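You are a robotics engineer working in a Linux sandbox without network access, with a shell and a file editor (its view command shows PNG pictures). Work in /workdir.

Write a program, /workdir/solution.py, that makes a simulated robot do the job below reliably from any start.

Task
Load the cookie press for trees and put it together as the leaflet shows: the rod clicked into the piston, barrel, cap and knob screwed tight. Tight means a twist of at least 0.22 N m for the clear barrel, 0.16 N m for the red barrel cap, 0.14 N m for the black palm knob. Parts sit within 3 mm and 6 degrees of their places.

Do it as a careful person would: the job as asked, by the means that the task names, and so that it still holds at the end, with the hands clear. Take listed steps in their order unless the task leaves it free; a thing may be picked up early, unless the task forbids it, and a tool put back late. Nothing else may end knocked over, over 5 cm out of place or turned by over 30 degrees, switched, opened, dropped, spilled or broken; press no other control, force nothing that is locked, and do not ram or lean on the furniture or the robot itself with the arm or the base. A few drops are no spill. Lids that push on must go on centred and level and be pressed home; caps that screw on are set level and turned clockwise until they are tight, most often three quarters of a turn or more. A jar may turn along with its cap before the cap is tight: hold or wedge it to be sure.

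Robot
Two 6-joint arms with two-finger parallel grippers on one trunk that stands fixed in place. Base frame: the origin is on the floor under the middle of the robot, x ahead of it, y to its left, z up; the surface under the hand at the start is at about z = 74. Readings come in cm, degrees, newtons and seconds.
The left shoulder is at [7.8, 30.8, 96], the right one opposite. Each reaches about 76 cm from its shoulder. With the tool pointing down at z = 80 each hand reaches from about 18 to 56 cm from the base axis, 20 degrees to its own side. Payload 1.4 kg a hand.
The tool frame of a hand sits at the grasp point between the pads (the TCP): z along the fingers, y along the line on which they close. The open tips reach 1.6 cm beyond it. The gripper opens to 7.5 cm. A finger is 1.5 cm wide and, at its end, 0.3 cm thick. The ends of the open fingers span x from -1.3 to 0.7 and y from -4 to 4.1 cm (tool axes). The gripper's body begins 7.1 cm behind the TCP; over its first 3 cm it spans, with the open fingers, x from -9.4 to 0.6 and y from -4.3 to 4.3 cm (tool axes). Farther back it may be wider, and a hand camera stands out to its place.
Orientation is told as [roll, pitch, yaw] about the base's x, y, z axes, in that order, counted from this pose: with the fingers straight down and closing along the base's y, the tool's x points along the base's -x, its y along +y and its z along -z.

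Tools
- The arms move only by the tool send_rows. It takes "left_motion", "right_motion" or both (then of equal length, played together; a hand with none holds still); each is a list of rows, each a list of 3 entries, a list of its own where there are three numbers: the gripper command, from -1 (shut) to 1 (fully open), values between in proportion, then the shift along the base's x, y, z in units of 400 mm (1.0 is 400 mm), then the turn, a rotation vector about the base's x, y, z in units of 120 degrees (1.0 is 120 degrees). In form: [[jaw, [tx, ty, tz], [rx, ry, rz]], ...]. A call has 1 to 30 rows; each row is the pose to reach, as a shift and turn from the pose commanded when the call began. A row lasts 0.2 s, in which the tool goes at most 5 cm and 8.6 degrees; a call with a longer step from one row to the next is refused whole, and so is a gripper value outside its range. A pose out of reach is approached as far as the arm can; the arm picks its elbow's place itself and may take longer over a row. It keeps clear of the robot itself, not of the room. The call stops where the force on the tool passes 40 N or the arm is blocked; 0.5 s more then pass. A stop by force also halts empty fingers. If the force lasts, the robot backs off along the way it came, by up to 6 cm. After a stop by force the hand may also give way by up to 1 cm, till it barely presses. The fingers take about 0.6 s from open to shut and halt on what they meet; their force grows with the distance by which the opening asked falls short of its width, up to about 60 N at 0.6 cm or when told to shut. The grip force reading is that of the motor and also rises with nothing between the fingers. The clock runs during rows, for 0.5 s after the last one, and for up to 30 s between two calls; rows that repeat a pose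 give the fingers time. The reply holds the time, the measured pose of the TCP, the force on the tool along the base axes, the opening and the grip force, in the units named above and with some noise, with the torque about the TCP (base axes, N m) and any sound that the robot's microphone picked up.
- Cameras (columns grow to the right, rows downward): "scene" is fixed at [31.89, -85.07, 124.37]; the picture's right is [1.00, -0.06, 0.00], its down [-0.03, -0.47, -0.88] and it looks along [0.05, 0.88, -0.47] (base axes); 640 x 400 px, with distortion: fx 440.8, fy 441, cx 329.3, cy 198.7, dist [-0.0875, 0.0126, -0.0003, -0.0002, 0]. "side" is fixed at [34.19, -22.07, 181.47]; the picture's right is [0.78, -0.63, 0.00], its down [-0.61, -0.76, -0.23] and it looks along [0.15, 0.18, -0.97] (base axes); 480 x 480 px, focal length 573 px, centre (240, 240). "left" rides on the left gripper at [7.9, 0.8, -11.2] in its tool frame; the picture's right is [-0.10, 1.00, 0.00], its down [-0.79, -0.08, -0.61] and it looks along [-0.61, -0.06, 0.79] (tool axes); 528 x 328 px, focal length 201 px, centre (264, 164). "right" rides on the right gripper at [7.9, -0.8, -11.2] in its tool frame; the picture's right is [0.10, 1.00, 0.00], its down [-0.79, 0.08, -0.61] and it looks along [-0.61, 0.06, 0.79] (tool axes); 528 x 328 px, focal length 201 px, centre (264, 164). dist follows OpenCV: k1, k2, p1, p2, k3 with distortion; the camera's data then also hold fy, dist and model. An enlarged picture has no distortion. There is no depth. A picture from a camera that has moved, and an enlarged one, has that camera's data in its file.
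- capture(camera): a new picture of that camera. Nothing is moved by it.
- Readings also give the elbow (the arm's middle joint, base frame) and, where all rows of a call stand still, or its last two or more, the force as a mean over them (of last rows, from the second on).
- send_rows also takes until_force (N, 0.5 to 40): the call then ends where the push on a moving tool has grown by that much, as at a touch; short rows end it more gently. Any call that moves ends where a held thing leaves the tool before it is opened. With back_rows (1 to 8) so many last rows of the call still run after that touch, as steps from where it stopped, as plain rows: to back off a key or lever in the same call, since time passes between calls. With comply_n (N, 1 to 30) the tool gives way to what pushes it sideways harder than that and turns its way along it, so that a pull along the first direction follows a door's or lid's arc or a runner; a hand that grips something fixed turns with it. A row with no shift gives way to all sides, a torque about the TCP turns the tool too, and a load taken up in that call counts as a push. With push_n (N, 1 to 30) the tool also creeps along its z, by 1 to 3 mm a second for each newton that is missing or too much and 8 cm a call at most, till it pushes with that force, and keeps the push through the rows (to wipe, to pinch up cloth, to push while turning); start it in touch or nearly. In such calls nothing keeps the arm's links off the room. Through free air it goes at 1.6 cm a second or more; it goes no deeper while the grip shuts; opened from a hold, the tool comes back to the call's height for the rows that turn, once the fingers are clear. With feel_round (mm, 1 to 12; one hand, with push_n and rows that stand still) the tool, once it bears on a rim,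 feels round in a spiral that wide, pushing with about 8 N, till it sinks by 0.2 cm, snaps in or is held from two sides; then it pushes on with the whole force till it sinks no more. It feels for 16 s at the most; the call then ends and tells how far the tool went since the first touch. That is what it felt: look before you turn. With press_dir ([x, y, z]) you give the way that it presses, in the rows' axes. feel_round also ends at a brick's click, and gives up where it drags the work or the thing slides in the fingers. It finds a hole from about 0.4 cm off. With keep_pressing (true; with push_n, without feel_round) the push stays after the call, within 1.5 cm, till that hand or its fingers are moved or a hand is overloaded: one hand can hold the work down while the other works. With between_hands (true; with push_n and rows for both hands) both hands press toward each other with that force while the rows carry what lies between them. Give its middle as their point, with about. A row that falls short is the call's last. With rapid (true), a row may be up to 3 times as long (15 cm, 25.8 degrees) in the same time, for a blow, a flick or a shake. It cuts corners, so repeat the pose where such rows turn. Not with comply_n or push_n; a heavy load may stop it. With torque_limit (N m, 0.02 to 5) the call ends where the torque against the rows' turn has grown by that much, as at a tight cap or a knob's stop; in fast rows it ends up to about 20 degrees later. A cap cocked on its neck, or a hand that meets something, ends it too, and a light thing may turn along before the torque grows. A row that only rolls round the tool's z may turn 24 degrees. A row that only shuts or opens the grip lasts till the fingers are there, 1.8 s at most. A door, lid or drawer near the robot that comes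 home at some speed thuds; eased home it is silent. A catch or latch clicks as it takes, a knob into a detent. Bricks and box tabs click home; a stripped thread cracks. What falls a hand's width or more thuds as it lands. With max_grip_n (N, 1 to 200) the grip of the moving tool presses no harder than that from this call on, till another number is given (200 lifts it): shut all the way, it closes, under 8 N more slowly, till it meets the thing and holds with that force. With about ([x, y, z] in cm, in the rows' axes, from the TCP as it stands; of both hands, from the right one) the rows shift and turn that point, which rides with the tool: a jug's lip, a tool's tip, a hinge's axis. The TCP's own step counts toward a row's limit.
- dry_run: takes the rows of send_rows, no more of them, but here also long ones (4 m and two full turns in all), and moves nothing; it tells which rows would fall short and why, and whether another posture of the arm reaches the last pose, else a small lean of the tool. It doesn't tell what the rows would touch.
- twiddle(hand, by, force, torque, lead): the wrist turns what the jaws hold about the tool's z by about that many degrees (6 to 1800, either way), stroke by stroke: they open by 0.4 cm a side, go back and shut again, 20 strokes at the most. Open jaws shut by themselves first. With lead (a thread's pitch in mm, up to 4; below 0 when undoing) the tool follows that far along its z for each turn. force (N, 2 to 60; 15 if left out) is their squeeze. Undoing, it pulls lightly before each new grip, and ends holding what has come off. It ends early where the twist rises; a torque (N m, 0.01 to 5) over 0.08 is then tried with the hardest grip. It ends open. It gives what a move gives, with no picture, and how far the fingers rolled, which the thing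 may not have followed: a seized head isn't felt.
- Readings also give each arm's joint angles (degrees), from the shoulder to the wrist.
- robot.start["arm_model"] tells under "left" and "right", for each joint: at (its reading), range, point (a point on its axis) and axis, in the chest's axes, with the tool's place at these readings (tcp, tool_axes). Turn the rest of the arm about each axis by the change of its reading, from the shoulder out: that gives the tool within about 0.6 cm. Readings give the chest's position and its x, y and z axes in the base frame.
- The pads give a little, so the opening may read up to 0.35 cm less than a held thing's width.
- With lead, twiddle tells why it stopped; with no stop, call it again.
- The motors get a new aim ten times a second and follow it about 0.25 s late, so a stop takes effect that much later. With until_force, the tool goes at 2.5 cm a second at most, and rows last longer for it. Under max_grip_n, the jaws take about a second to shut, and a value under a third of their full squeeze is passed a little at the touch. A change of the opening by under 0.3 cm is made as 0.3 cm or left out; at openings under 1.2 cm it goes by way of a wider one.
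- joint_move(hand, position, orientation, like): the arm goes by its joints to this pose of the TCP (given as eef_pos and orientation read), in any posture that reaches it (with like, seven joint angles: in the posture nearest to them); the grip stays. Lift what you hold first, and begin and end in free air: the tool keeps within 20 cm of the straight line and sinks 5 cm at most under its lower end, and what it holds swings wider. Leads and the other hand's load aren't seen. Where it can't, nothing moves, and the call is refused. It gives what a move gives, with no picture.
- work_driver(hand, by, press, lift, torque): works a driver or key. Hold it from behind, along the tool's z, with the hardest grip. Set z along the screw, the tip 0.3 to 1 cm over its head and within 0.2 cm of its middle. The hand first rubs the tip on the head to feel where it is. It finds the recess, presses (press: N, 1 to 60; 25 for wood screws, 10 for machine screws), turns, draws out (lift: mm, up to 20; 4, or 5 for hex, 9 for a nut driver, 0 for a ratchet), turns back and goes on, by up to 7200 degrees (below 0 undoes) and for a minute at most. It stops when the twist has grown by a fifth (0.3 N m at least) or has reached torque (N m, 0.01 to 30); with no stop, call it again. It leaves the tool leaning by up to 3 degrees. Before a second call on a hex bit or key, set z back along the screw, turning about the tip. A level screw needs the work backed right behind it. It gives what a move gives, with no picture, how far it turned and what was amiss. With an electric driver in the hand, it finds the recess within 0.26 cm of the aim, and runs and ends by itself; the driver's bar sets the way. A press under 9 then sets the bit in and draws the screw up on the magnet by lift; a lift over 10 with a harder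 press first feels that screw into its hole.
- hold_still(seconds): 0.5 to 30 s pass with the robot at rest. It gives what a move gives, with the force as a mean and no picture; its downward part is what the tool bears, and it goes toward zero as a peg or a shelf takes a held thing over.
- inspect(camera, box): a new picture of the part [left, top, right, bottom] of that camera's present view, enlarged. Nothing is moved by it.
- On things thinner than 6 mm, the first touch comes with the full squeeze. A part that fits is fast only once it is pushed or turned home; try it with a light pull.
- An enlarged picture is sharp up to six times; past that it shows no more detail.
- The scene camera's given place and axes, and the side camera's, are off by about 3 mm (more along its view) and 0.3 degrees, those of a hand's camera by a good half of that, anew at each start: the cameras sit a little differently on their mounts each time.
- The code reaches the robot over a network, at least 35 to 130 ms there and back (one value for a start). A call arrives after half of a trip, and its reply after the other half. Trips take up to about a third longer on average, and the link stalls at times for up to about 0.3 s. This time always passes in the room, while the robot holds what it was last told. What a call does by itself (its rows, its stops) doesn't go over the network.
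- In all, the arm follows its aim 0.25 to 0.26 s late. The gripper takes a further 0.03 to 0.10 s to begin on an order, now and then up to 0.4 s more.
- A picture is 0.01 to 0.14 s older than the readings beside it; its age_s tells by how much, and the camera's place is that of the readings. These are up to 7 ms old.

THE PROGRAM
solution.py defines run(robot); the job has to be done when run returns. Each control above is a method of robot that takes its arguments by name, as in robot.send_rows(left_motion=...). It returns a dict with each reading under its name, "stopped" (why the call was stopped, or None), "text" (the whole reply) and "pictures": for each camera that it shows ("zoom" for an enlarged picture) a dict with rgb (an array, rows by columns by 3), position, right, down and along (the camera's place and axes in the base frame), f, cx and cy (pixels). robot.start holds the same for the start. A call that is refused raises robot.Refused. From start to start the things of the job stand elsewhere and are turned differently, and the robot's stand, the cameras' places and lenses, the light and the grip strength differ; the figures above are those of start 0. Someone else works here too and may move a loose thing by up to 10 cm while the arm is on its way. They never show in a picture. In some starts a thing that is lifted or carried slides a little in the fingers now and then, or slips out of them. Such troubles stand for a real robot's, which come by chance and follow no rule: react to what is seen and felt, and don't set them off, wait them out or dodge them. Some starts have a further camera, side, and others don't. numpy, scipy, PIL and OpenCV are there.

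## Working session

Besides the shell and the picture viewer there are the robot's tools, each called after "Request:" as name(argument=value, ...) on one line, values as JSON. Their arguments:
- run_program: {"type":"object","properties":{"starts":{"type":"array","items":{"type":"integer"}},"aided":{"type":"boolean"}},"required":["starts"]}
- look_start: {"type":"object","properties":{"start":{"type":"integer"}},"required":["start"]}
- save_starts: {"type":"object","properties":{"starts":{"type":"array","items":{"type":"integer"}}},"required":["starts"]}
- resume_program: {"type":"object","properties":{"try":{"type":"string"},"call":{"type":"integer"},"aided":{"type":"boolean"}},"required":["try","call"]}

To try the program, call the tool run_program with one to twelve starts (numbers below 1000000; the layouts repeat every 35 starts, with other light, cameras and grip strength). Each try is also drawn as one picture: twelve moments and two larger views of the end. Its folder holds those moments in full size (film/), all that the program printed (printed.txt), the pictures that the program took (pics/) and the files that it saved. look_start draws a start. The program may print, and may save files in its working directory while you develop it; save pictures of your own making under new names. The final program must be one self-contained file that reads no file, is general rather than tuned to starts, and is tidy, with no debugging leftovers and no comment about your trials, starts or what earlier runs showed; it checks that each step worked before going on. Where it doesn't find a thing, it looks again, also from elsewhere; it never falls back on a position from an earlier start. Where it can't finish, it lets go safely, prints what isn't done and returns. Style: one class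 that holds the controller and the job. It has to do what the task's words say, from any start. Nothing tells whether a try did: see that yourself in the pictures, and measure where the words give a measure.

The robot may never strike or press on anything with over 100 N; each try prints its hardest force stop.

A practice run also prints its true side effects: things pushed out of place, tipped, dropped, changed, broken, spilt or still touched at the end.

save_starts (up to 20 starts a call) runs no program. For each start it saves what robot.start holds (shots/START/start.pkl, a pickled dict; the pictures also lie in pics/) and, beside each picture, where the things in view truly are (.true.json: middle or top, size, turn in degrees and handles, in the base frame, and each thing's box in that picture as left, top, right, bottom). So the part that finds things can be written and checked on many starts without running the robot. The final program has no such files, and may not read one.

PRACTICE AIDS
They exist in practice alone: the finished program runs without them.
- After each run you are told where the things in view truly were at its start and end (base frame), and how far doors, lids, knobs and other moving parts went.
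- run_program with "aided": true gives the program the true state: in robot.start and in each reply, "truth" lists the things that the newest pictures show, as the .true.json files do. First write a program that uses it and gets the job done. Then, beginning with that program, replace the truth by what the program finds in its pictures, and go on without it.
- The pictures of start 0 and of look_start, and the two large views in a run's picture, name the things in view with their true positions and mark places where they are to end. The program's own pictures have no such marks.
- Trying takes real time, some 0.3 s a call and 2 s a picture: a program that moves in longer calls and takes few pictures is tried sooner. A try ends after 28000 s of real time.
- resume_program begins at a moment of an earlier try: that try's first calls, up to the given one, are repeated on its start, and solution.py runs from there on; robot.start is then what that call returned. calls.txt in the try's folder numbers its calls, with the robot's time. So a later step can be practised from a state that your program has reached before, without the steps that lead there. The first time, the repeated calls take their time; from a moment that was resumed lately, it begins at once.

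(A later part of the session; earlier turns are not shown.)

```bash
cd /workdir && cat src/p7_job.py
```

```text
    # ---- fitting parts together

    def on_axis(self, guide, height):
        p, R = self.pose(guide)
        return p + height * R[:, 2]

    def height(self, name, guide):
        """How high a part's foot is along its guide."""
        p, R = self.pose(guide)
        return (self.pose(name)[0] - p) @ R[:, 2]

    def lowest_foot(self, hand, fit):
        """How low the held part can go before the fingers meet the rim."""
        if fit.rim is None:
            return fit.seat
        p, R = self.frames[self.arms[hand].held].pose
        spheres = hand_spheres(fit.width + 0.8)
        return max(fit.seat, fit.rim + 0.25 - ((spheres[:, :3] - p) @ R[:, 2] - spheres[:, 3]).min())

    def check_fit(self, hand, guide):
        """Measures the held part and its guide; the clear barrel needs a second point of view."""
        self.check_load(hand)
        self.check(hand, guide)
        for name in ("barrel", "ring") if self.arms[hand].held == "barrel" else ():
            self.look("scene", name)

    def line_up(self, hand, fit):
        """Holds the part just above its entry, in line with its guide."""
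        for rise, tolerance in ((0.9, 0.25), (0.5, 0.15), (0.45, 0.08)):
            height = max(fit.entry, self.lowest_foot(hand, fit) - 0.2) + rise
            self.settle(hand, self.holding(hand, self.on_axis(fit.guide, height)), tolerance)
            if tolerance > 0.1:
                self.check_fit(hand, fit.guide)

    def hover(self, hand, fit, height):
        """Holds the part right over its guide, to be dropped in. False if it won't stay there."""
        for _ in range(3):
            self.settle(hand, self.holding(hand, self.on_axis(fit.guide, height)), 0.08, 0.4)
            self.check_fit(hand, fit.guide)
            if np.linalg.norm((self.pose(self.arms[hand].held)[0] - self.on_axis(fit.guide, height))[:2]) < 0.13:
                return True
        return False

    def sink(self, hand, fit, depth):
        """Lowers the held part along its guide to this height. False if it catches on the way."""
        arm = self.arms[hand]
        for _ in range(25):
            height = self.height(arm.held, fit.guide)
            if height < depth + (0.25 if arm.force[2] > 4 else 0.12):
                return True
            if arm.force[2] > 4 and not self.wiggle(hand, fit, max(height - 0.35, depth + 0.25)):
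                return self.height(arm.held, fit.guide) < depth + 0.4
            goal = max(depth, self.height(arm.held, fit.guide) - 1.5)
            self.glide(hand, self.holding(hand, self.on_axis(fit.guide, goal)), 0.5)
        return False

    def wiggle(self, hand, fit, depth):
        """Feels round in a spiral under a light push. True if the part has dropped to this height."""
        arm = self.arms[hand]
        self.relax(hand)
        start, share = self.pose(hand), np.linspace(0, 1, 40)
        self.push(hand, 4)
        for inner, outer in ((0, 0.3), (0.3, 0.5), (0.5, 0.7)):
            offsets = np.interp(share, [0, 0.1, 0.9, 1], [0, inner, outer, 0])[:, None] * heading(14 * share)
            path = joint_readings(arm, start[0] + offsets, np.tile(start[1], (len(share), 1, 1)))[0]
            self.follow(hand, pressing(arm, path, -4 * UP), 0.3)
            if self.height(arm.held, fit.guide) < depth:
                break
        dropped = self.height(arm.held, fit.guide) < depth
        self.relax(hand)
        return dropped

    def insert(self, name):
        """Fetches a part and lowers it into its place, or as far as the fingers allow."""
        fit = FITS[name]
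        self.scan("scene")
        self.find("ring")
        depth = fit.seat if fit.rim is None else max(fit.seat, fit.rim - SHAPES[name].height + 1)
        goal = ((self.on_axis(fit.guide, depth), np.eye(3)), fit.entry + 2.5 - depth,
                [part for part in self.stack("ring") if part != "rod"])
        hand = self.fetch(name, goal)
        self.bring(hand, *goal)
        self.check(hand, fit.guide)
        self.look("scene", name)
        for _ in range(3):
            self.line_up(hand, fit)
            depth = self.lowest_foot(hand, fit)
            if self.hover(hand, fit, depth) if depth > fit.entry else self.sink(hand, fit, depth):
                return hand
            self.glide(hand, self.holding(hand, self.on_axis(fit.guide, fit.entry + 1.5)), 1)
        raise Trouble(f"the {name} does not go in")

    def join(self, name, base, height, play):
        """From now on a part sits on the base, at this height and within so much play."""
        self.add(name, base, (height * UP, np.eye(3)), [play, play, 0.1, play / 6, play / 6, 0])

    def in_place(self, name, base, seat, tolerance=0.3):
        """Looks whether a part is on the stack, as it may be after a step has gone wrong."""
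        self.find("ring")
        if self.root(name) == "ring":
            self.check("scene", *self.stack("ring"))
            if missed([self.look(camera, name) for camera in CAMERAS]):
                self.lose(name)
        self.find(name)
        if self.root(name) == name and self.seated(name, base, seat, tolerance):
            self.join(name, base, self.height(name, base), 0.05)
        return self.root(name) == "ring"

    def tip_out(self):
        """Turns the ring over, low above the table, so that a disc that has caught in it falls out."""
        self.attach("disc", "ring")
        mouths = unit(heading(np.arange(0, 360, 30) * DEG) - 0.7 * UP)
        goals = [((spot + 11 * UP, along(mouth)), 0, []) for spot in self.free_spots("ring", 3) for mouth in mouths]
        plan = self.choose("ring", self.pose("ring"), holds(2, 0.6, 52, 42), goals)
        if not plan:
            raise Trouble("no hand can tip the disc out of the ring")
        self.take("ring", plan)
        self.bring(plan.hand, *plan.goal)
        for rise in (2, -2):
            self.shift(plan.hand, rise * UP, 4.7)
        self.lose("disc")
        self.fallen.add("disc")
        self.scan("scene")
        self.place_ring()

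    def drop_in(self, name, play):
        """Puts in a part that needs no force, and sees that it has come to rest at its seat."""
        fit = FITS[name]
        if not self.in_place(name, fit.guide, fit.seat):
            if name == "disc" == self.root(name) and np.linalg.norm(self.pose(name)[0] - self.on_axis("ring", 2)) < 2:
                self.tip_out()
                raise Trouble("the disc had caught in the ring")
            hand = self.insert(name)
            self.let_go(hand, 0.8)
            self.join(name, fit.guide, fit.seat, play)
            self.loosen(name, [0, 0, 0.25, 0.04, 0.04, 0])
            self.retreat(hand)
            self.check(hand, fit.guide)
        self.confirm_seat(name, fit.guide, fit.seat)

    def seated(self, name, base, seat, tolerance=0.3):
        (p, R), axis = self.pose(name), self.pose(base)[1][:, 2]
        height = self.height(name, base)
        return (abs(height - seat) < tolerance and angle_between(R[:, 2], axis) < 5 * DEG
                and np.linalg.norm(p - self.on_axis(base, height)) < 0.6)

    def confirm_seat(self, name, base, seat):
        if not any([self.look(camera, name) for camera in CAMERAS]) or not self.seated(name, base, seat):
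            self.lose(name)
            raise Trouble(f"the {name} does not sit in its place")

    def click_rod(self):
        """Pushes the rod home from above; held at a slant, it is stood in the socket and taken anew."""
        if self.root("rod") == "ring":
            return self.confirm_seat("rod", "piston", FITS["rod"].seat)
        hand = self.insert("rod")
        if self.pose(hand)[1][2, 2] > -np.cos(38 * DEG):
            self.let_go(hand, 2)
            self.retreat(hand)
            self.check(hand, "rod")
            hand = self.insert("rod")
        clicked = False
        for force in (13, 17, 21, 24):
            pushing = self.push(hand, force)
            clicked = "snap" in str(self.reading.get("heard"))
            if clicked or not pushing:
                break
        self.relax(hand)
        if not clicked:
            raise Trouble("the rod does not click into the piston")
        self.let_go(hand, 2)
        self.join("rod", "piston", FITS["rod"].seat, 0.02)
        self.loosen("piston", [0.06, 0.06, 0.02, 0.005, 0.005, 0])
        self.retreat(hand)
        self.check(hand, "rod", "barrel")

    # ---- screwing

    def wind(self, hand, name, angle, push, pace=3.0):
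        """Turns the hand about a part's axis, pressing down meanwhile. False if it is stopped."""
        arm, centre, start = self.arms[hand], self.pose(name)[0], self.pose(hand)
        p, R = spun((centre, np.eye(3)), shifted(start, -centre),
                    np.linspace(0, angle, 2 + int(abs(angle) / (4 * DEG))))
        path = pressing(arm, joint_readings(arm, p, R)[0], -push * UP)
        return self.follow(hand, np.vstack([np.linspace(arm.aim, path[0], 6), path]), pace)

    def facing(self, hand, name, shift=0):
        """A frame at an upright part's foot, from which the spins of this hand are counted."""
        p = self.pose(name)[0] + shift
        out = p - self.arms[hand].foot
        return p, turn(np.arctan2(out[1], out[0]) * UP)

    def spin(self, hand, name):
        across = self.pose(hand)[1][:, 1] @ self.facing(hand, name)[1]
        return np.arctan2(-across[0], across[1])

    def grips(self, hand, name, spins, shift=0):
        """The tool's poses for screwing a part at these spins."""
        return spun(self.facing(hand, name, shift), THREADS[name].grip, spins)

    def grip(self, hand, name, spin, rise=0.0):
        return tuple(part[0] for part in self.grips(hand, name, [spin], rise * UP))

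    def headroom(self, name):
        """How far a hand that screws a part has to rise to be clear of the stack."""
        top = max(self.on_axis(part, SHAPES[part].height)[2] for part in self.stack(name))
        return top + TIP + 1.5 - compose(self.pose(name), THREADS[name].grip)[0][2]

    def steadyings(self, helper, screw, hoist):
        """The ways in which the helping hand can grip the hoisted stack, with its arm's spheres."""
        arm, pose = self.arms[helper], self.facing(helper, screw.steadied, hoist)
        opening = min(FITS[screw.steadied].width + 3, FULL_OPENING)
        for hold in screw.steadying:
            merit = np.minimum(*(self.merits(helper, pose, invert(shifted(hold, back * UP)), opening, 0,
                                             self.stack("ring")) for back in (0, 5)))
            angles = joint_readings(arm, *spun(pose, invert(hold), SPINS))[0]
            for k in np.flatnonzero(merit > -np.inf):
                yield merit[k], (hold, SPINS[k], opening), arm_spheres(arm, angles[k:k + 1], hand_spheres(opening))

    def turning_plans(self, hand, name):
        """Ways for this hand to screw a part: its arc of spins, the door through which it comes
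        and goes, the hoist, how the other hand steadies the stack, and the arc of the last stroke."""
        screw, arm, stack = THREADS[name], self.arms[hand], self.stack(name)

        def stage(shift):
            angles = joint_readings(arm, *self.grips(hand, name, SPINS, shift))[0]
            return (self.merits(hand, self.facing(hand, name, shift), screw.grip, FULL_OPENING, 0, stack),
                    arm_spheres(arm, angles, hand_spheres(FITS[name].width + 2)))

        free, (doors, coming) = stage(0)[0] > -np.inf, stage(self.headroom(name) * UP)
        for rise, pull in screw.hoists:
            hoist = rise * UP - pull * self.facing(hand, name)[1][:, 0]
            if pull and self.gap_at(self.pose("ring")[0] + np.linspace(rise * UP, hoist, 4), stack).min() < 4.5:
                continue
            aloft, turning = stage(hoist)
            for merit, steadying, spheres in self.steadyings(other_hand(hand), screw, hoist):
                gaps = np.where(aloft > -np.inf, gaps_to(spheres, *turning), -1)
                entries = doors + (0 if rise else np.minimum(gaps_to(spheres, *coming) - 3, 0) * 3)
                for margin in (2.4, 1.2, 0.3):
                    for arc in arcs(free if rise else gaps > margin):
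                        for last in arcs(arc & (gaps > margin)) if entries[arc].max() > -np.inf else ():
                            plan = Record(hand=hand, hoist=hoist, steadying=steadying, arc=SPINS[arc][[0, -1]],
                                          last=SPINS[last][[0, -1]], door=SPINS[arc][entries[arc].argmax()])
                            plan.merit = (merit + 1.5 * np.ptp(plan.arc) + 5 * min(np.ptp(plan.last), 60 * DEG)
                                          + margin - rise / 30 - pull / 8 + self.in_grip(hand, name, plan.arc))
                            yield plan

    def in_grip(self, hand, name, arc):
        """Whether the hand is round the part already, as it has to be for screwing."""
        spin, (p, R) = self.spin(hand, name), self.pose(hand)
        goal = self.grip(hand, name, spin)
        return (arc[0] - 4 * DEG < spin < arc[1] + 4 * DEG and np.linalg.norm(p - goal[0]) < 2
                and angle_between(R[:, 2], goal[1][:, 2]) < 8 * DEG)

    def come_round(self, hand, name, door):
        """Brings the open hand down round a part that is to be screwed."""
        self.set_jaw(hand, FITS[name].width + 2)
        self.travel(hand, self.grip(hand, name, door, self.headroom(name) + 0.5))
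        self.check(hand, name)
        self.settle(hand, self.grip(hand, name, door, self.headroom(name) - 0.5), 0.3)
        self.glide(hand, self.grip(hand, name, door, 0.8))

    def swivel(self, hand, name, spin):
        """Lets go of a part that is being screwed on, and turns the open hand round it to this spin."""
        arm = self.arms[hand]
        self.let_go(hand, FITS[name].width + 2 - arm.opening)
        self.loosen(self.root(name), [0.3, 0.3, 0.02, 0, 0, 0])
        self.check(hand, name)
        path = joint_readings(arm, *self.grips(hand, name, np.linspace(self.spin(hand, name), spin, 40)))[0]
        if not self.follow(hand, np.vstack([arm.angles, path]), 3):
            raise Trouble(f"the {hand} hand can't turn round the {name}")

    def regrip(self, hand, name, spin):
        self.swivel(hand, name, spin)
        self.check(hand, name, THREADS[name].base)
        self.settle(hand, self.grip(hand, name, spin), 0.15)
        self.clasp(hand, FITS[name].width, 60)

    def steady(self, helper, name, hold, spin, opening):
        """The helping hand comes in from the side and grips the part."""
        def goal(back):
            p, R = self.facing(helper, name)
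            return compose((p, R @ turn(spin * UP)), invert(shifted(hold, back * UP)))

        self.set_jaw(helper, opening)
        self.travel(helper, goal(5))
        for back in (2.5, 0):
            if not self.verify([helper], self.stack(name), (0.05, 0.5)):
                raise Trouble(f"the {helper} hand does not see the {name}")
            if not self.glide(helper, goal(back), 1.2):
                raise Trouble(f"the {helper} hand does not get to the {name}")
        self.settle(helper, goal(0), 0.1)
        self.clasp(helper, FITS[name].width, 60)

    def hoist(self, hand, name, shift):
        """Lifts the whole stack by a part that has been screwed on, and holds it upright."""
        self.relax(hand)
        self.site = np.r_[self.pose("ring")[0][:2], TABLE_Z]
        self.attach("ring", hand)
        self.arms[hand].held = "ring"
        self.loosen("ring", [0.1, 0.1, 0.1, DEG, DEG, 0])
        self.shift(hand, shift[2] * UP)
        self.check_load(hand)
        if missed([self.look(camera, "ring") for camera in (hand, "scene")]):
            self.attach(name, hand)
            self.arms[hand].held = name
            self.add("ring", None, (self.site, np.eye(3)), [0.5, 0.5, 0.03, 0.004, 0.004, 0])
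            raise Trouble(f"the {name} has not taken its thread")
        self.settle(hand, self.holding(hand, self.site + shift), 0.4, 1)

    def stand_stack(self, hand):
        """Takes the hoisted stack back to its site."""
        self.relax(hand)
        self.release(other_hand(hand))
        self.glide(hand, self.holding(hand, np.r_[self.site[:2], self.pose("ring")[0][2]]))
        self.lower(hand, (self.site, np.eye(3)))

    def tighten(self, hand, name, arc):
        """Turns a part on in short steps against the other hand, and a little further once it is
        tight. True if it is."""
        screw, arm, twists, tight = THREADS[name], self.arms[hand], [0, 0], 0
        while tight < 4 and self.spin(hand, name) - arc[0] > 4 * DEG and len(twists) < 22:
            if not self.wind(hand, name, -6 * DEG, 0 if arm.held else 12, 1.0):
                break
            twists.append(arm.torque[2])
            if np.mean(twists[-3:]) > screw.twist:
                tight += 4 if twists[-1] > 0.45 else 1
        return tight > 0

    def last_stroke(self, name, plan):
        """Tightens a part that has been run down its thread. True if it is tight."""
        self.regrip(plan.hand, name, plan.last[1])
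        if not plan.hoist.any():
            return self.tighten(plan.hand, name, plan.last)
        self.hoist(plan.hand, name, plan.hoist)
        self.steady(other_hand(plan.hand), THREADS[name].steadied, *plan.steadying)
        tight = self.tighten(plan.hand, name, plan.last)
        self.stand_stack(plan.hand)
        return tight

    def release(self, hand):
        """Lets go and takes the hand out of the way."""
        if self.arms[hand].jaw == -1:
            self.let_go(hand, 2.5)
        self.retreat(hand)
        self.park(hand)

    def mind_ends(self):
        """The barrel's ends look alike, but only the lower one takes the ring's thread."""
        if self.height("barrel", "ring") < THREADS["barrel"].seat + 0.25:
            frame = self.frames["barrel"]
            if frame.parent == "ring":
                self.attach("barrel", None)
            frame.pose = upended(SHAPES["barrel"], frame.pose)
            self.loosen("barrel", [0.05] * 3 + [0] * 3)
            self.loosen("ring", [0.6, 0.6, 0, 0, 0, 0])
            self.barrel_top = -UP
            raise Trouble("the barrel is the wrong way up")

    def set_on_thread(self, name):
        screw, hand = THREADS[name], self.insert(name)
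        self.push(hand, 6)
        if name == "barrel":
            self.relax(hand)
            self.check_fit(hand, "ring")
            self.mind_ends()
        self.let_go(hand, 2)
        self.join(name, screw.base, screw.seat + screw.pitch * screw.turns, 0.05)
        self.loosen(name, [0, 0, 0.2, 0, 0, 0])
        self.turns_left[name] = screw.turns

    def run_down(self, hand, name, arc):
        """Turns a part stroke by stroke by the turns that are left of its thread."""
        screw, shares = THREADS[name], [0.5, 0.9, 0.1] * 2
        while self.turns_left[name] > 0.05:
            left = self.turns_left[name] * 2 * np.pi
            stroke = min(np.ptp(arc), left)
            first = arc[0] + stroke + shares[0] * (np.ptp(arc) - stroke)
            self.regrip(hand, name, first)
            if name == "barrel" and self.turns_left[name] > screw.turns - 0.7:
                self.mind_ends()
            if not self.wind(hand, name, -stroke, 4 if name == "knob" else 10):
                shares.pop(0)
            if not shares:
                raise Trouble(f"the {hand} hand can't turn the {name}")
            self.turns_left[name] = max(left - max(first - self.spin(hand, name), 0.1), 0) / 2 / np.pi
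            p, R = self.frames[name].pose
            fall = (left / 2 / np.pi - self.turns_left[name]) * screw.pitch
            self.frames[name].pose = p - min(fall, max(p[2] - screw.seat, 0)) * UP, R
            self.loosen(name, [0, 0, 0.1, 0, 0, 0])

    def screw_on(self, name):
        """Sets a part on its thread, screws it tight and sees that it has come down to its seat."""
        screw = THREADS[name]
        if self.root(name) != "ring":
            self.find("ring")
            if name == "barrel" == self.root(name) and np.linalg.norm(self.pose("ring")[0] - self.site) > 4:
                self.place_ring()
        if self.in_place(name, screw.base, screw.seat + 0.3, 0.6):
            self.turns_left.setdefault(name, screw.turns)
        else:
            self.set_on_thread(name)
        plan = best(plan for hand in HANDS for plan in self.turning_plans(hand, name))
        if not plan:
            raise Trouble(f"the hands have no room to turn the {name}")
        hand, helper = plan.hand, other_hand(plan.hand)
        self.release(helper)
        if not plan.hoist.any():
            self.release(hand)
            self.steady(helper, screw.steadied, *plan.steadying)
        if not self.in_grip(hand, name, plan.arc):
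            self.retreat(hand)
            self.come_round(hand, name, plan.door)
        self.run_down(hand, name, plan.arc)
        tight = self.last_stroke(name, plan)
        self.swivel(hand, name, plan.door)
        self.retreat(hand)
        self.release(helper)
        self.loosen("ring", [0.5, 0.5, 0, 0, 0, 0])
        self.check(hand, *self.stack(name)[::-1])
        if not tight:
            self.turns_left[name] = 0.5
            raise Trouble(f"the {name} is not tight yet")
        self.confirm_seat(name, screw.base, screw.seat)

    # ---- the job

    def survey(self):
        for camera in self.vantages(LOOKOUTS[:2]):
            self.scan(camera)
        self.find("leaflet")

    def place_ring(self):
        """Stands the foot ring where both hands can work on it."""
        self.find("ring")
        spots = self.free_spots("ring", 1)
        if not spots:
            raise Trouble("there is no room to work on the table")
        self.site = spots[0]
        if self.root("ring") in HANDS or np.linalg.norm(self.pose("ring")[0] - self.site) > 1.5:
            goal = self.site, np.eye(3)
            self.set_down(self.fetch("ring", (goal, 3, [])), goal)

    def recover(self):
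        """Gets the hands clear after a step has gone wrong."""
        for hand, arm in self.arms.items():
            self.relax(hand)
        for hand, arm in self.arms.items():
            if not arm.held:
                self.let_go(hand, 2.5)
                self.retreat(hand)
        for hand, arm in self.arms.items():
            if arm.held == "ring" and "barrel" in self.stack(hand):
                self.stand_stack(hand)
            self.retreat(hand)

    def attempt(self, title, step, *arguments):
        """Tries a step a few times. True once it has worked."""
        for count in range(8):
            try:
                self.variety = 0.3 * count
                if count:
                    self.recover()
                step(*arguments)
                return True
            except (Trouble, self.robot.Refused, ValueError, LookupError, cv2.error) as trouble:
                print(f"Trouble with '{title}': {trouble}")
        return False

    def steps(self):
        return [("look over the table", self.survey),
                ("stand the foot ring up", self.place_ring),
                ("lay the tree disc into the ring", self.drop_in, "disc", 0.05),
                ("screw the barrel tight", self.screw_on, "barrel"),
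                ("load the dough", self.drop_in, "dough", 0.15),
                ("put the piston in", self.drop_in, "piston", 0.07),
                ("click the rod into the piston", self.click_rod),
                ("screw the cap tight", self.screw_on, "cap"),
                ("slide the collar on", self.drop_in, "collar", 0.03),
                ("screw the knob tight", self.screw_on, "knob")]

    def work(self):
        left = self.steps()
        while left and self.attempt(*left[0]):
            left.pop(0)
        self.attempt("clear the hands", self.stand_back)
        print("Not done: " + "; ".join(step[0] for step in left) if left else "The cookie press is ready.")

    def stand_back(self):
        """Puts down whatever is still held and takes both hands away from the work."""
        self.recover()
        for hand, arm in self.arms.items():
            if arm.held:
                for spot in self.free_spots(arm.held, 1):
                    self.set_down(hand, (spot, np.eye(3)))
            self.park(hand)


def run(robot):
    CookiePress(robot).work()
```

```bash
cd /workdir && cat src/p4_core.py; cat b4.py; cat exb.py
```

```text
# ---------------------------------------------------------------- the controller and the job

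class CookiePress:
    """Finds the parts, keeps track of them and puts the press together with both arms."""

    def __init__(self, robot):
        self.robot = robot
        self.cov = np.zeros((0, 0))
        self.table = np.zeros(GRID.shape[:2], bool)
        self.fallen, self.last_seen = set(), {}
        self.unproven = {}  # things that have been seen from one place only, and that place
        self.random, self.variety = np.random.default_rng(0), 0  # to plan otherwise after a failure
        self.barrel_top = np.zeros(3)  # the way its upper end points, once that has been felt
        self.site, self.turns_left = None, {}
        self.arms, self.frames = {}, {}
        for hand in HANDS:
            arm = arm_geometry(robot.start["arm_model"][hand], robot.start["chest position"])
            arm.error, arm.slot = ARM_TYPICAL.copy(), self.new_slot(ARM_SPREAD)
            arm.angles, arm.jaw, arm.held = None, 1.0, None
            self.arms[hand] = arm
        self.note(robot.start)
        for arm in self.arms.values():
            arm.aim = arm.angles
        for camera, picture in robot.start["pictures"].items():
            view = as_view(picture)
            if camera in HANDS:
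                mount = compose(invert(self.arms[camera].read), view.pose)
                self.add(camera + " camera", camera, mount, [0.18] * 3 + [0.2 * DEG] * 3)
            else:
                self.add(camera + " camera", None, view.pose, [0.4] * 3 + [0.3 * DEG] * 3)
            frame = self.frames[camera + " camera"]
            frame.mount, frame.view = frame.pose, view

    # ---- the filter

    def new_slot(self, spread):
        size = len(self.cov)
        self.cov = np.pad(self.cov, (0, len(spread)))
        self.cov[size:, size:] = np.diag(np.square(spread))
        return slice(size, len(self.cov))

    def add(self, name, parent, pose, spread):
        """Starts to track a frame afresh; its pose and spread are given in its parent's frame."""
        slot = self.frames[name].slot if name in self.frames else self.new_slot(spread)
        self.cov[slot], self.cov[:, slot] = 0, 0
        self.frames[name] = Record(parent=parent, pose=pose, slot=slot, shape=SHAPES.get(name))
        self.loosen(name, spread)

    def forget(self, name):
        """Stops tracking a thing."""
        self.attach(name, None)
        self.frames[name].shape = None

    def lose(self, name):
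        """A thing is no longer where it was thought to be, but it is likely to be near."""
        if name not in self.unproven:
            self.last_seen[name] = self.pose(name)[0]
        self.forget(name)

    def loosen(self, name, spread):
        slot = self.frames[name].slot
        self.cov[slot, slot] += np.diag(np.square(spread))

    def locate(self, name):
        """A frame's pose in the room, and how small changes of the filter's state move it."""
        jacobian = np.zeros((6, len(self.cov)))
        if name is None:
            return (np.zeros(3), np.eye(3)), jacobian
        if name in HANDS:
            arm = self.arms[name]
            pose, jacobian[:, arm.slot] = true_tool(arm, arm.angles)
            return pose, jacobian
        frame = self.frames[name]
        base, jacobian = self.locate(frame.parent)
        pose = compose(base, frame.pose)
        jacobian = lever(pose[0] - base[0]) @ jacobian
        jacobian[:, frame.slot] += both(base[1])
        return pose, jacobian

    def pose(self, name):
        return self.locate(name)[0]

    def root(self, name):
        """The part at the bottom of a part's stack, or the hand that holds that stack."""
        parent = self.frames[name].parent if name in self.frames else None
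        return self.root(parent) if parent else name

    def bottom(self, name):
        """The part at the bottom of a part's stack."""
        parent = self.frames[name].parent
        return self.bottom(parent) if parent in SHAPES else name

    def relation(self, name, other):
        """How the filter's state moves a frame against another one, in the room's axes."""
        (pose, jacobian), (base, base_jacobian) = self.locate(name), self.locate(other)
        return jacobian - lever(pose[0] - base[0]) @ base_jacobian

    def attach(self, name, parent):
        """From now on the frame moves with this parent."""
        frame, base = self.frames[name], self.pose(parent)
        change = np.eye(len(self.cov))
        change[frame.slot] = both(base[1].T) @ self.relation(name, parent)
        frame.pose, frame.parent = compose(invert(base), self.pose(name)), parent
        self.cov = change @ self.cov @ change.T

    def correct(self, rows, values, noise):
        """Takes in the measurement that rows times the state's error comes to these values."""
        gain = np.linalg.solve(rows @ self.cov @ rows.T + noise, rows @ self.cov).T
        self.cov = self.cov - gain @ rows @ self.cov
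        self.cov = (self.cov + self.cov.T) / 2
        change = gain @ values
        for arm in self.arms.values():
            arm.error += change[arm.slot]
        for frame in self.frames.values():
            frame.pose = nudged(frame.pose, change[frame.slot])

    def note(self, reply):
        """Keeps a reply's readings; the play in an arm that has moved is partly new."""
        self.reading = reply
        for hand, arm in self.arms.items():
            R = Rotation.from_euler("xyz", reply[hand + "_orientation"], degrees=True).as_matrix()
            arm.read = np.array(reply[hand + "_eef_pos"], float), R @ TOOL_DOWN
            arm.opening = reply[hand + "_gripper_width"]
            arm.force = np.array(reply[hand + "_contact_force"], float)
            arm.torque = np.array(reply[hand + "_wrist_torque"], float)
            angles, before = solve_joints(arm, *arm.read)[0], arm.angles
            moved = 0 if before is None else abs(angles - before).max()
            if moved > 0.15 * DEG:
                play = arm.slot.start + np.arange(12, 18)
                kept = 0.92 * np.exp(-moved / (20 * DEG))
                arm.error[12:18] *= kept
                self.cov[play] *= kept
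                self.cov[:, play] *= kept
                self.cov[play, play] += (1 - kept ** 2) * PLAY ** 2
            arm.angles = angles

    # ---- looking

    def parts(self):
        """The things whose places are known."""
        return [name for name, frame in self.frames.items() if frame.shape
                and (self.root(name) in HANDS or self.frames[self.root(name)].shape)]

    def stack(self, name):
        """A part and all that is joined to it."""
        return [other for other in self.parts() if self.root(other) == self.root(name)]

    def hidden(self, eye, points, name):
        """Which points other parts or the robot hide from the eye."""
        covered = pierced(TRUNK_BLOCK, points, eye)
        for other in self.parts():
            if other != name:
                p, R = self.pose(other)
                covered |= blocked(SHAPES[other], (points - p) @ R, (eye - p) @ R)
        for hand, arm in self.arms.items():
            p, R = self.pose(hand)
            local, local_eye = (points - p) @ R, (eye - p) @ R
            covered |= pierced(PALM, local, local_eye) | pierced(WRIST, local, local_eye)
            for mirror in ([1, 1, 1], [1, -1, 1]):
                inner = [0, arm.opening / 2, 0]
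                covered |= pierced(FINGER, local * mirror - inner, local_eye * mirror - inner)
            joints = linkage(arm, arm.angles).points
            covered |= grazed(np.linspace(joints[:4], joints[1:5], 7).reshape(-1, 3), 4.5, points, eye)
        return covered

    def snap(self, camera, edges=None):
        """A new picture, whole or of a window, placed where its camera truly is."""
        if edges is None:
            picture = self.robot.capture(camera=camera)["pictures"][camera]
        else:
            picture = self.robot.inspect(camera=camera, box=edges)["pictures"]["zoom"]
        view = as_view(picture)
        view.camera = camera + " camera"
        if camera in HANDS:
            read = compose(view.pose, invert(self.frames[view.camera].mount))
            self.arms[camera].angles = solve_joints(self.arms[camera], *read)[0]
        view.pose = self.pose(view.camera)
        return view

    def close_up(self, camera, name, spare=0):
        """An enlarged picture of a part and so many cm round it, or None if too little is in sight."""
        view, pose = self.frames[camera + " camera"].view, self.pose(name)
        view.pose = self.pose(camera + " camera")
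        edges = visible_outline(view, SHAPES[name], pose,
                                lambda points: self.hidden(view.pose[0], points, name), 120)
        if edges.share < 0.35:
            return None
        relation, model = self.relation(name, camera + " camera"), edge_model(view, edges, pose)
        motion = model.motion[..., :6] @ relation
        margin = 2 + 2.5 * np.sqrt(dot(motion @ self.cov, motion).mean(0))
        margin += spare * view.f / np.linalg.norm(pose[0] - view.pose[0])
        return self.snap(camera, window(view, model.pixels, margin))

    def fit(self, view, name):
        """How well a thing fits a picture near its expected place; None if it is out of sight."""
        view.pose, relation = self.pose(view.camera), self.relation(name, view.camera)
        return fit_outline(view, SHAPES[name], self.pose(name), relation @ self.cov @ relation.T,
                           lambda points: self.hidden(view.pose[0], points, name))

    def measure(self, view, name):
        """Corrects the filter by a thing in a picture. False if the picture does not show it
        where it should, None if it is out of sight."""
        fit = self.fit(view, name)
        if fit is None:
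            return None
        if fit.support < 0.43 + fit.surprise / 100 + fit.doubt / 20 or name == "disc" and fit.match < 0.2:
            return False
        eye, root = view.pose[0], self.root(name)
        rows, values, noise = as_measurement(fit, self.pose(name)[0] - eye)
        self.correct(rows @ self.relation(name, view.camera), values, noise)
        if np.linalg.norm(self.unproven.get(root, eye) - eye) > 5:
            del self.unproven[root]
        return True

    def look(self, camera, name):
        view = self.close_up(camera, name)
        return view and self.measure(view, name)

    # ---- moving

    def play(self, hand, poses, start, **options):
        """Sends tool poses, as the arm reads them, as rows counted from the start pose.
        False if the arm is stopped or falls short."""
        arm = self.arms[hand]
        while poses:
            rows = []
            for p, R in poses[:30]:
                shift, spin = (p - start[0]) / 40, turn_vector(R @ start[1].T) / (120 * DEG)
                if np.linalg.norm(spin) > 1.4:
                    break
                rows.append([float(arm.jaw), shift.tolist(), spin.tolist()])
            self.note(self.robot.send_rows(**{hand + "_motion": rows}, **options))
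            done = self.mind_aim(hand, [start] + poses[:len(rows)])
            self.mind_load(hand)
            if not done:
                return False
            start, poses = poses[len(rows) - 1], poses[len(rows):]
        return True

    def mind_aim(self, hand, poses):
        """Keeps account of where the arm is told to be. False if it has not got through the poses."""
        arm, start, end = self.arms[hand], poses[0], poses[-1]
        short = re.search(r"out of reach.*?row (\d+).*?short by ([\d.]+) cm", self.reading["text"])
        if short:
            before, end = poses[int(short[1]) - 1:int(short[1]) + 1]
            end = blend(end, before, min(float(short[2]) / np.linalg.norm(end[0] - before[0] + 1e-6), 1))
        told = linkage(arm, arm.aim)
        arm.aim = solve_joints(arm, told.p + end[0] - start[0], end[1] @ start[1].T @ told.R)[0]
        if self.reading["stopped"]:
            arm.aim = arm.angles
        give = pressing(arm, arm.angles, -UP) - arm.angles
        if (arm.aim - arm.angles) @ (give / GIVE) / (give @ (give / GIVE)) > arm.force[2] + 12:
            arm.aim = arm.angles + arm.force[2] * give  # an overload has made the robot give up its push
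        return not (short or self.reading["stopped"])

    def mind_load(self, hand):
        """Notices when a part has left the fingers."""
        arm = self.arms[hand]
        if arm.held and self.reading["stopped"]:
            self.note(self.robot.hold_still(seconds=1))
        if arm.held and arm.opening < 0.75 * arm.width:
            name, arm.held = arm.held, None
            self.lose(name)
            self.fallen.add(name)
            raise Trouble(f"the {name} slipped out of the {hand} hand")

    def follow(self, hand, path, pace, **options):
        """Goes through closely spaced joint readings by about pace cm a row. False if stopped."""
        arm = self.arms[hand]
        chain = linkage(arm, path)
        start = chain.p[0], chain.R[0]
        turns = np.linalg.norm(turn_vector(chain.R[1:] @ chain.R[:-1].transpose(0, 2, 1)), axis=1)
        steps = np.maximum(np.linalg.norm(np.diff(chain.p, axis=0), axis=1) / pace, turns / (7.5 * DEG))
        progress = np.r_[0, np.cumsum(steps + 1e-9)]
        rows = np.arange(int(progress[-1] + 2.5))
        speed = np.minimum(np.minimum(rows + 1, rows[::-1] + 1) / 2.2, 1)
        marks = np.cumsum(speed) / speed.sum() * progress[-1]
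        chain = linkage(arm, np.stack([np.interp(marks, progress, a) for a in path.T], 1))
        return self.play(hand, list(zip(chain.p, chain.R)), start, **options)

    def line(self, hand, start, goal, count=12):
        """Joint readings along the straight way between two true poses."""
        p, R = zip(*(blend(start, goal, share) for share in np.linspace(0, 1, count)))
        return within_reach(self.arms[hand], np.array(p), np.array(R))

    def glide(self, hand, goal, pace=2.0, **options):
        return self.follow(hand, self.line(hand, self.pose(hand), goal), pace, **options)

    def shift(self, hand, by, pace=2.0, **options):
        return self.glide(hand, shifted(self.pose(hand), by), pace, **options)

    def settle(self, hand, goal, tolerance, vertical=0.4):
        """Works against the joints' friction till the tool is at the goal, or above it if it bears
        on something. Its height counts less."""
        for _ in range(10):
            miss = goal[0] - self.pose(hand)[0]
            if self.arms[hand].force[2] > 5:
                goal = shifted(goal, (0.1 - miss[2]) * UP)
                self.relax(hand)
            elif np.linalg.norm(miss * [1, 1, vertical]) < tolerance:
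                break
            self.glide(hand, goal)

    def relax(self, hand):
        """Takes back whatever the arm has been told beyond the place where it is."""
        arm = self.arms[hand]
        if arm.force[2] > 12:
            self.play(hand, [arm.read], arm.read)
        for limit in (0.8, 1.5, 1.5):
            before, slack = arm.angles, arm.angles - arm.aim
            if abs(slack).max() > limit * DEG:
                self.follow(hand, np.linspace(arm.aim, before, 6), 2.5)
                if (arm.angles - before) @ slack > 0.7 * slack @ slack:
                    arm.aim = arm.angles  # the arm has come along, so it was not pressing

    def push(self, hand, force):
        """Presses straight down with about this force until the hand is relaxed."""
        arm = self.arms[hand]
        return self.follow(hand, np.linspace(arm.aim, pressing(arm, arm.angles, -force * UP), 6), 1.5)

    def set_jaw(self, hand, opening, force=None):
        """Opens or shuts the fingers where the hand stands."""
        arm = self.arms[hand]
        arm.jaw = 2 * min(opening, FULL_OPENING) / FULL_OPENING - 1
        self.play(hand, [arm.read] * 2, arm.read, **({"max_grip_n": force} if force else {}))
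from dev import *
D=pickle.load(open('barrels2.pkl','rb'))
def lines(view,pose,heights):
    p,R=pose; eye=(view.pose[0]-p)@R; a=np.arctan2(eye[1],eye[0])+np.r_[np.linspace(-1,1,25),np.pi+np.linspace(-1,1,25)]
    pts=(2.5*heading(a)+heights[:,None,None]*UP)@R.T+p
    px=project(view,pts).astype(np.float32)
    return cv2.remap(view.tone,px,None,cv2.INTER_LINEAR,borderMode=cv2.BORDER_CONSTANT)
ims=[]; seen=set()
for run,n,v,pose,tr,sup in D:
    if run in seen: continue
    seen.add(run)
    h=np.arange(11.5,-1.5,-.03); t=lines(v,pose,h); im=np.clip((t/16)**2-8,0,255).astype(np.uint8)
    im=np.ascontiguousarray(im); 
    for z in (0,10): im[np.argmin(abs(h-z)),22:28]=(255,0,0)
    ims.append(im)
cv2.imwrite('/tmp/m.png',cv2.resize(np.hstack(ims)[...,::-1],None,fx=1,fy=1.6))
from dev import *
def run(robot):
    s=Job(robot); s.until=4; LIMIT[0]=14
    class Stop(Exception): pass
    def stop(*a): raise Stop()
    s.run_down=stop; s.checkpoint=lambda *a,**k:0
    s.main()
```

```bash
cd /workdir && cat src/p1_head.py
```

```text
"""Loads the cookie press for trees and puts it together as its leaflet shows.

Lengths are in cm and angles in radians unless a name says otherwise. A pose is a pair (p, R).
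Every part is a body of revolution, with p in the middle of its foot and R[:, 2] along its axis.
One Kalman filter holds the poses of the parts and the errors of arms and cameras. It is fed by
fitting the parts' outlines to pictures, and all motion is planned in its corrected frame.
"""
import re
from itertools import product
from types import SimpleNamespace as Record

import cv2
import numpy as np
from scipy import ndimage
from scipy.spatial import ConvexHull, cKDTree
from scipy.spatial.transform import Rotation

DEG = np.pi / 180
UP = np.array([0.0, 0.0, 1.0])
TOOL_DOWN = np.diag([-1.0, 1.0, -1.0])
HANDS = ("left", "right")
CAMERAS = HANDS + ("scene",)
TABLE_Z = 74.0
FULL_OPENING = 7.5
TIP = 1.6  # how far the fingertips reach beyond the TCP


class Trouble(Exception):
    """A step did not work out."""


# ---------------------------------------------------------------- geometry

def unit(v):
    v = np.asarray(v, float)
    return v / np.maximum(np.linalg.norm(v, axis=-1, keepdims=True), 1e-12)


def dot(a, b):
    return (a * b).sum(-1)


def wrap(angle):
    return (angle + np.pi) % (2 * np.pi) - np.pi


def turn(vector):
    return Rotation.from_rotvec(vector).as_matrix()


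def turn_vector(R):
    return Rotation.from_matrix(R).as_rotvec()


def skew(v):
    return np.array([[0, -v[2], v[1]], [v[2], 0, -v[0]], [-v[1], v[0], 0]])


def swing(a, b):
    """The smallest rotation that takes direction a to direction b."""
    axis = np.cross(a, b)
    return turn(unit(axis) * np.arctan2(np.linalg.norm(axis), a @ b))


def angle_between(a, b):
    return np.arctan2(np.linalg.norm(np.cross(a, b)), a @ b)


def heading(angle):
    return np.stack([np.cos(angle), np.sin(angle), np.zeros_like(angle)], -1)


def along(axis):
    """Some frame whose z lies along the axis."""
    z = unit(axis)
    x = unit(np.cross([0, 1, 0] if abs(z[1]) < 0.9 else [1, 0, 0], z))
    return np.stack([x, np.cross(z, x), z], 1)


def compose(a, b):
    return a[0] + a[1] @ b[0], a[1] @ b[1]


def invert(a):
    return -a[1].T @ a[0], a[1].T


def blend(a, b, share):
    return a[0] + share * (b[0] - a[0]), turn(share * turn_vector(b[1] @ a[1].T)) @ a[1]


def shifted(pose, shift):
    return pose[0] + shift, pose[1]


def turned(pose, centre, R):
    return centre + R @ (pose[0] - centre), R @ pose[1]


def lever(arm):
    """Maps the small motion (shift, turn) of a frame to that of a point at the end of the arm."""
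    M = np.eye(6)
    M[:3, 3:] = -skew(arm)
    return M


def both(R):
    return np.kron(np.eye(2), R)


# ---------------------------------------------------------------- the gripper

def slab(*sections):
    """Face planes of the convex block through the sections (z, x from, x to, y from, y to)."""
    corners = [(x, y, z) for z, x0, x1, y0, y1 in sections for x in (x0, x1) for y in (y0, y1)]
    return np.unique(ConvexHull(corners).equations.round(6), axis=0)


FINGER = slab((1.75, -0.8, 0.9, -0.12, 0.45), (-5, -9.4, 1, -0.12, 2.3), (-7.1, -9.4, 1, -0.12, 2.3))
PALM = slab((-6.8, -9.6, 0.8, -5.5, 5.5), (-10, -9.6, 0.8, -5.5, 5.5))
WRIST = slab((-10, -7.6, -1.2, -3.2, 3.2), (-28, -9, 0, -4.5, 4.5))


def pierced(block, points, eye):
    """Which lines from the points to the eye pass through the convex block."""
    start = points @ block[:, :3].T + block[:, 3]
    slope = (eye @ block[:, :3].T + block[:, 3]) - start
    meet = -start / np.where(abs(slope) < 1e-9, 1e-9, slope)
    enter = np.where(slope < 0, meet, 0).max(1)
    leave = np.where(slope >= 0, meet, 1).min(1)
    return np.maximum(enter, 0) < np.minimum(leave, 1)


# ---------------------------------------------------------------- the things on the table

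def solid(profile, rims, sides, tint):
    """A body of revolution. The profile lists (radius, height) round its cross section; rims
    are the corners that show as circles, sides the segments that show as outlines."""
    profile = np.array(profile, float)
    radius, height = profile.max(0)
    cells = np.zeros((int(height / 0.02) + 3, int(radius / 0.02) + 3), np.uint8)
    cv2.fillPoly(cells, [np.round(profile / 0.02 + [0, 1]).astype(np.int32)], 1)
    if tint == "clear":
        cells[55:-55] = 0  # only the threads at its ends hide what is behind them
    return Record(flat=False, profile=profile, rims=rims, sides=sides, tint=tint, radius=radius,
                  height=height, half=np.array([radius, height / 2]),
                  girth=2 * np.pi * profile[rims, 0].sum() + 2 * height,
                  cells=cv2.erode(cells, np.ones((5, 5), np.uint8)) > 0)


def board(length, width, height, tint):
    x, y = length / 2, width / 2
    return Record(flat=True, tint=tint, height=height, half=np.array([x, y, height / 2]),
                  girth=2 * (length + width), block=slab((0, -x, x, -y, y), (height, -x, x, -y, y)),
                  corners=np.array([(x, y, height), (-x, y, height), (-x, -y, height), (x, -y, height)]))


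DISC = [(0, 0), (2.45, 0), (2.535, 0.11), (2.53, 0.3), (0, 0.3)]
SHAPES = {
    "leaflet": board(42.1, 30.25, 0.3, "white"),
    "coaster": solid([(0, 0), (4.1, 0), (4.183, 0.2), (4.2, 0.52), (4.1, 0.7), (0, 0.7)],
                     [2, 3], [], "white"),
    "cap": solid([(2.6, 0), (2.97, 0), (3, 1.2), (2.9, 1.6), (0.646, 2.1), (0.646, 1.3),
                  (2.6, 1.3)], [1, 2, 3, 4], [1], "red"),
    "disc": solid(DISC, [2, 3], [], "green"),
    "star": solid(DISC, [2, 3], [], "yellow"),
    "heart": solid(DISC, [2, 3], [], "pink"),
    "rack": board(25, 6, 0.6, "wood"),
    "dough": solid([(0, 0), (1.85, 0), (2.1, 0.25), (2.1, 7.35), (1.85, 7.6), (0, 7.6)],
                   [1, 2, 3, 4], [2], "tan"),
    "holder": solid([(0, 0), (2.4, 0), (2.4, 3), (0.7, 3), (0.7, 0.6), (0, 0.6)],
                    [1, 2], [1], "wood"),
    "piston": solid([(0, 0), (2.15, 0), (2.23, 0.14), (2.23, 0.74), (2.15, 0.8), (1, 0.8),
                     (1, 2.2), (0.75, 2.2), (0.622, 2.08), (0.622, 0.8), (0, 0.8)],
                    [2, 3, 6, 8], [2, 5], "white"),
    "collar": solid([(0.635, 0), (1.105, 0), (1.105, 2.4), (0.75, 2.4), (0.635, 2.3)],
                    [1, 2, 4], [1], "orange"),
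    "knob": solid([(0, 0), (1.174, 0), (1.993, 1.32), (2.062, 1.98), (1.797, 2.617), (0, 2.9)],
                  [1, 2, 4], [1, 2, 3], "black"),
    "ring": solid([(2.126, 0), (2.9, 0), (2.9, 1.2), (2.97, 1.2), (2.97, 2.6), (2.7, 2.6),
                   (2.6, 2.45), (2.6, 1.2), (2.126, 1.2)], [4, 5, 8], [], "steel"),
    "barrel": solid([(2.35, 0), (2.57, 0), (2.57, 10), (2.35, 10)], [1, 2], [1], "clear"),
    "rod": solid([(0, 0), (0.6, 0), (0.6, 9.85), (0.395, 9.85), (0.395, 10.9), (0.3, 11), (0, 11)],
                 [1, 2, 4], [1, 3], "steel"),
}


def middle(shape, pose):
    return pose[0] + pose[1][:, 2] * shape.height / 2


def upended(shape, pose):
    """The same body in the same place, with its foot and its top changed over."""
    return pose[0] + pose[1][:, 2] * shape.height, pose[1] * [1, -1, -1]


def within(shape, points):
    """Which points, given in the frame of a body of revolution, lie inside it."""
    row = np.clip((points[..., 2] / 0.02 + 1.5).astype(int), 0, shape.cells.shape[0] - 1)
    column = (np.hypot(points[..., 0], points[..., 1]) / 0.02 + 0.5).astype(int)
    return shape.cells[row, np.minimum(column, shape.cells.shape[1] - 1)]


def blocked(shape, points, eye):
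    """Which points the thing hides from the eye, all in the thing's frame."""
    if shape.flat:
        return pierced(shape.block, points + 0.3 * unit(eye - points), eye)
    rays, reach = unit(eye - points), np.linalg.norm(shape.half)
    centre = shape.height / 2 * UP - points
    nearest = dot(centre, rays)
    near = np.flatnonzero((dot(centre, centre) - nearest ** 2 < reach ** 2) & (nearest > -reach))
    depth = nearest[near, None] + np.arange(-reach, reach, 0.1)
    inside = within(shape, points[near, None] + depth[..., None] * rays[near, None])
    hidden = np.zeros(len(points), bool)
    hidden[near] = (inside & (depth > 0.1)).any(1)
    return hidden


def stretch(start, end, step):
    """Points along a straight edge and their tangents."""
    count = max(1, int(np.linalg.norm(end - start) / step))
    shares = (np.arange(count)[:, None] + 0.5) / count
    return start + shares * (end - start), np.tile(unit(end - start), (count, 1))


def outline(shape, eye, step):
    """Points on the edges that the thing shows to the eye and their tangents, in its frame."""
    if shape.flat:
        edges = [stretch(a, b, step) for a, b in zip(shape.corners, np.roll(shape.corners, 1, 0))]
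        return [np.vstack(part) for part in zip(*edges)]
    edges = []
    for radius, height in shape.profile[shape.rims]:
        a = np.linspace(0, 2 * np.pi, max(12, int(2 * np.pi * radius / step)), endpoint=False)
        edges.append((radius * heading(a) + height * UP, heading(a + np.pi / 2)))
    for k in shape.sides:
        (r0, z0), (r1, z1) = shape.profile[k:k + 2]
        cosine = (r0 + (r1 - r0) * (eye[2] - z0) / (z1 - z0)) / max(np.hypot(*eye[:2]), 1e-6)
        for sign in (1, -1) if abs(cosine) < 1 else ():
            out = heading(np.arctan2(eye[1], eye[0]) + sign * np.arccos(cosine))
            edges.append(stretch(r0 * out + z0 * UP, r1 * out + z1 * UP, step))
    points, tangents = (np.vstack(part) for part in zip(*edges))
    seen = ~blocked(shape, points, eye) | (shape.tint == "clear")
    return points[seen], tangents[seen]


# ---------------------------------------------------------------- the arms' kinematics

def arm_geometry(model, chest):
    """Link lengths and joint limits, for joint angles as solve_joints counts them."""
    used = [0, 1, 3, 4, 5, 6]
    point, axis = np.array(model["point"])[used] + chest, np.array(model["axis"])[used]
    tcp, axes = np.array(model["tcp"]) + chest, turn(turn_vector(np.array(model["tool_axes"]).T))
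    wrist = point[5] + axis[5] * ((point[4] - point[5]) @ axis[5])
    arm = Record(foot=np.r_[point[0, :2], point[1, 2]], tcp=axes.T @ (tcp - wrist),
                 shoulder=np.linalg.norm((point[1] - point[0])[:2]),
                 upper=np.linalg.norm(point[2] - point[1]),
                 fore=np.linalg.norm(point[3] - point[2]),
                 drop=np.linalg.norm(wrist - point[3]))
    angles = solve_joints(arm, tcp, axes)[0]
    sign = np.sign(dot(linkage(arm, angles).axes, axis))
    ends = (np.array(model["range"])[used] - np.array(model["at"])[used, None]) * DEG
    arm.limits = np.sort(angles[:, None] + sign[:, None] * ends, axis=1)
    return arm


def solve_joints(arm, p, R):
    """Joint angles for one or many tool poses, and the reach that is left over."""
    z = R[..., 2]
    wrist = p - R @ arm.tcp - arm.foot
    azimuth = np.arctan2(wrist[..., 1], wrist[..., 0])
    out, hinge = heading(azimuth), heading(azimuth + np.pi / 2)
    side_axis = unit(np.cross(z, hinge))
    drop = np.cross(hinge, side_axis)
    span = wrist - arm.drop * drop - arm.shoulder * out
    length = np.linalg.norm(span, axis=-1)
    cosine = (length ** 2 - arm.upper ** 2 - arm.fore ** 2) / (2 * arm.upper * arm.fore)
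    elbow = np.arccos(np.clip(cosine, -1, 1))
    shoulder = (np.arctan2(dot(span, out), span[..., 2])
                - np.arctan2(arm.fore * np.sin(elbow), arm.upper + arm.fore * np.cos(elbow)))
    pitch = wrap(np.arctan2(dot(drop, out), drop[..., 2]) - shoulder - elbow)
    side = np.arctan2(dot(z, np.cross(side_axis, drop)), dot(z, drop))
    roll = np.arctan2(dot(R[..., 1], side_axis), dot(R[..., 1], np.cross(side_axis, z)))
    return np.stack([azimuth, shoulder, elbow, pitch, side, roll], -1), arm.upper + arm.fore - length


def linkage(arm, angles):
    """The tool pose, and each joint's axis and a point on it, for one or many sets of angles."""
    a = [angles[..., k, None] for k in range(6)]
    out, hinge = heading(angles[..., 0]), heading(angles[..., 0] + np.pi / 2)

    def link(angle):
        return np.sin(angle) * out + np.cos(angle) * UP

    foot = arm.foot + 0 * out
    shoulder = foot + arm.shoulder * out
    elbow = shoulder + arm.upper * link(a[1])
    knuckle = elbow + arm.fore * link(a[1] + a[2])
    drop = link(a[1] + a[2] + a[3])
    wrist = knuckle + arm.drop * drop
    side_axis = np.cross(drop, hinge)
    z = np.cos(a[4]) * drop + np.sin(a[4]) * np.cross(side_axis, drop)
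    y = np.cos(a[5]) * np.cross(side_axis, z) + np.sin(a[5]) * side_axis
    R = np.stack([np.cross(y, z), y, z], -1)
    return Record(p=wrist + R @ arm.tcp, R=R,
                  axes=np.stack([UP + 0 * out, hinge, hinge, hinge, side_axis, z], -2),
                  points=np.stack([foot, shoulder, elbow, knuckle, wrist, wrist], -2))


def weight_torques(chain):
    """Roughly what the arm's own weight puts on each joint, in N m."""
    _, shoulder, elbow, knuckle, wrist, _ = np.moveaxis(chain.points, -2, 0)
    loads = [(1, 12, (shoulder + elbow) / 2), (2, 10, (elbow + knuckle) / 2),
             (3, 5, wrist), (5, 8, wrist + 4.6 * chain.R[..., 2])]
    return sum(dot(np.cross(at[..., None, :] - chain.points, -UP), chain.axes)
               * (np.arange(6) <= last) * newtons / 100 for last, newtons, at in loads)


# An arm's errors: offset, sag per N m and play of each joint, then shift and turn of its foot.
PLAY = np.array([0.1, 0.1, 0.15, 0.25, 0.25, 0.3]) * DEG
ARM_SPREAD = np.r_[np.array([0.8, 0.8, 0.8, 3, 3, 3]) * DEG,
                   np.array([0, 0.05, 0.08, 0.4, 0.6, 0.1]) * DEG,
                   PLAY, [0.5] * 3, [0.25 * DEG] * 3]
ARM_TYPICAL = np.r_[np.zeros(6), np.array([0, 0.07, 0.1, 0.8, 1.3, 0]) * DEG, np.zeros(12)]


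def joint_errors(arm, angles):
    torques = weight_torques(linkage(arm, angles))
    return arm.error[:6] + arm.error[6:12] * torques + arm.error[12:18], torques


def true_tool(arm, angles):
    """Where the tool truly is at these joint readings, and how the arm's errors move it."""
    errors, torques = joint_errors(arm, angles)
    chain = linkage(arm, angles + errors)
    pose = shifted(turned((chain.p, chain.R), arm.foot, turn(arm.error[21:])), arm.error[18:21])
    joints = np.vstack([np.cross(chain.axes, chain.p - chain.points).T, chain.axes.T])
    return pose, np.hstack([joints, joints * torques, joints, lever(chain.p - arm.foot)])


def joint_readings(arm, p, R):
    """What the joints read when the tool truly is at one or many poses, and the spare reach."""
    back = turn(-arm.error[21:])
    true, spare = solve_joints(arm, (p - arm.error[18:21] - arm.foot) @ back.T + arm.foot, back @ R)
    return true - joint_errors(arm, true - joint_errors(arm, true)[0])[0], spare


GIVE = np.array([0.72, 0.79, 0.82, 6.5, 7, 5.7]) * DEG  # how far each joint yields per N m


def pressing(arm, angles, force, torque=np.zeros(3)):
    """The joint readings to ask for so that the tool, held up at these, exerts a force and a torque."""
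    chain = linkage(arm, angles)
    return angles + GIVE * (np.cross(chain.axes, chain.p[..., None, :] - chain.points) @ force / 100
                            + chain.axes @ torque)


def within_reach(arm, p, R):
    """Joint readings for many tool poses, with the tool leant outwards where the wrist needs that."""
    for _ in range(15):
        angles = joint_readings(arm, p, R)[0]
        excess = np.clip(angles[:, 3:4] - arm.limits[3, 1] + 2 * DEG, 0, 10 * DEG)
        if not excess.any():
            break
        R = turn(-0.3 * excess * heading(angles[:, 0] + np.pi / 2)) @ R
    return angles
```

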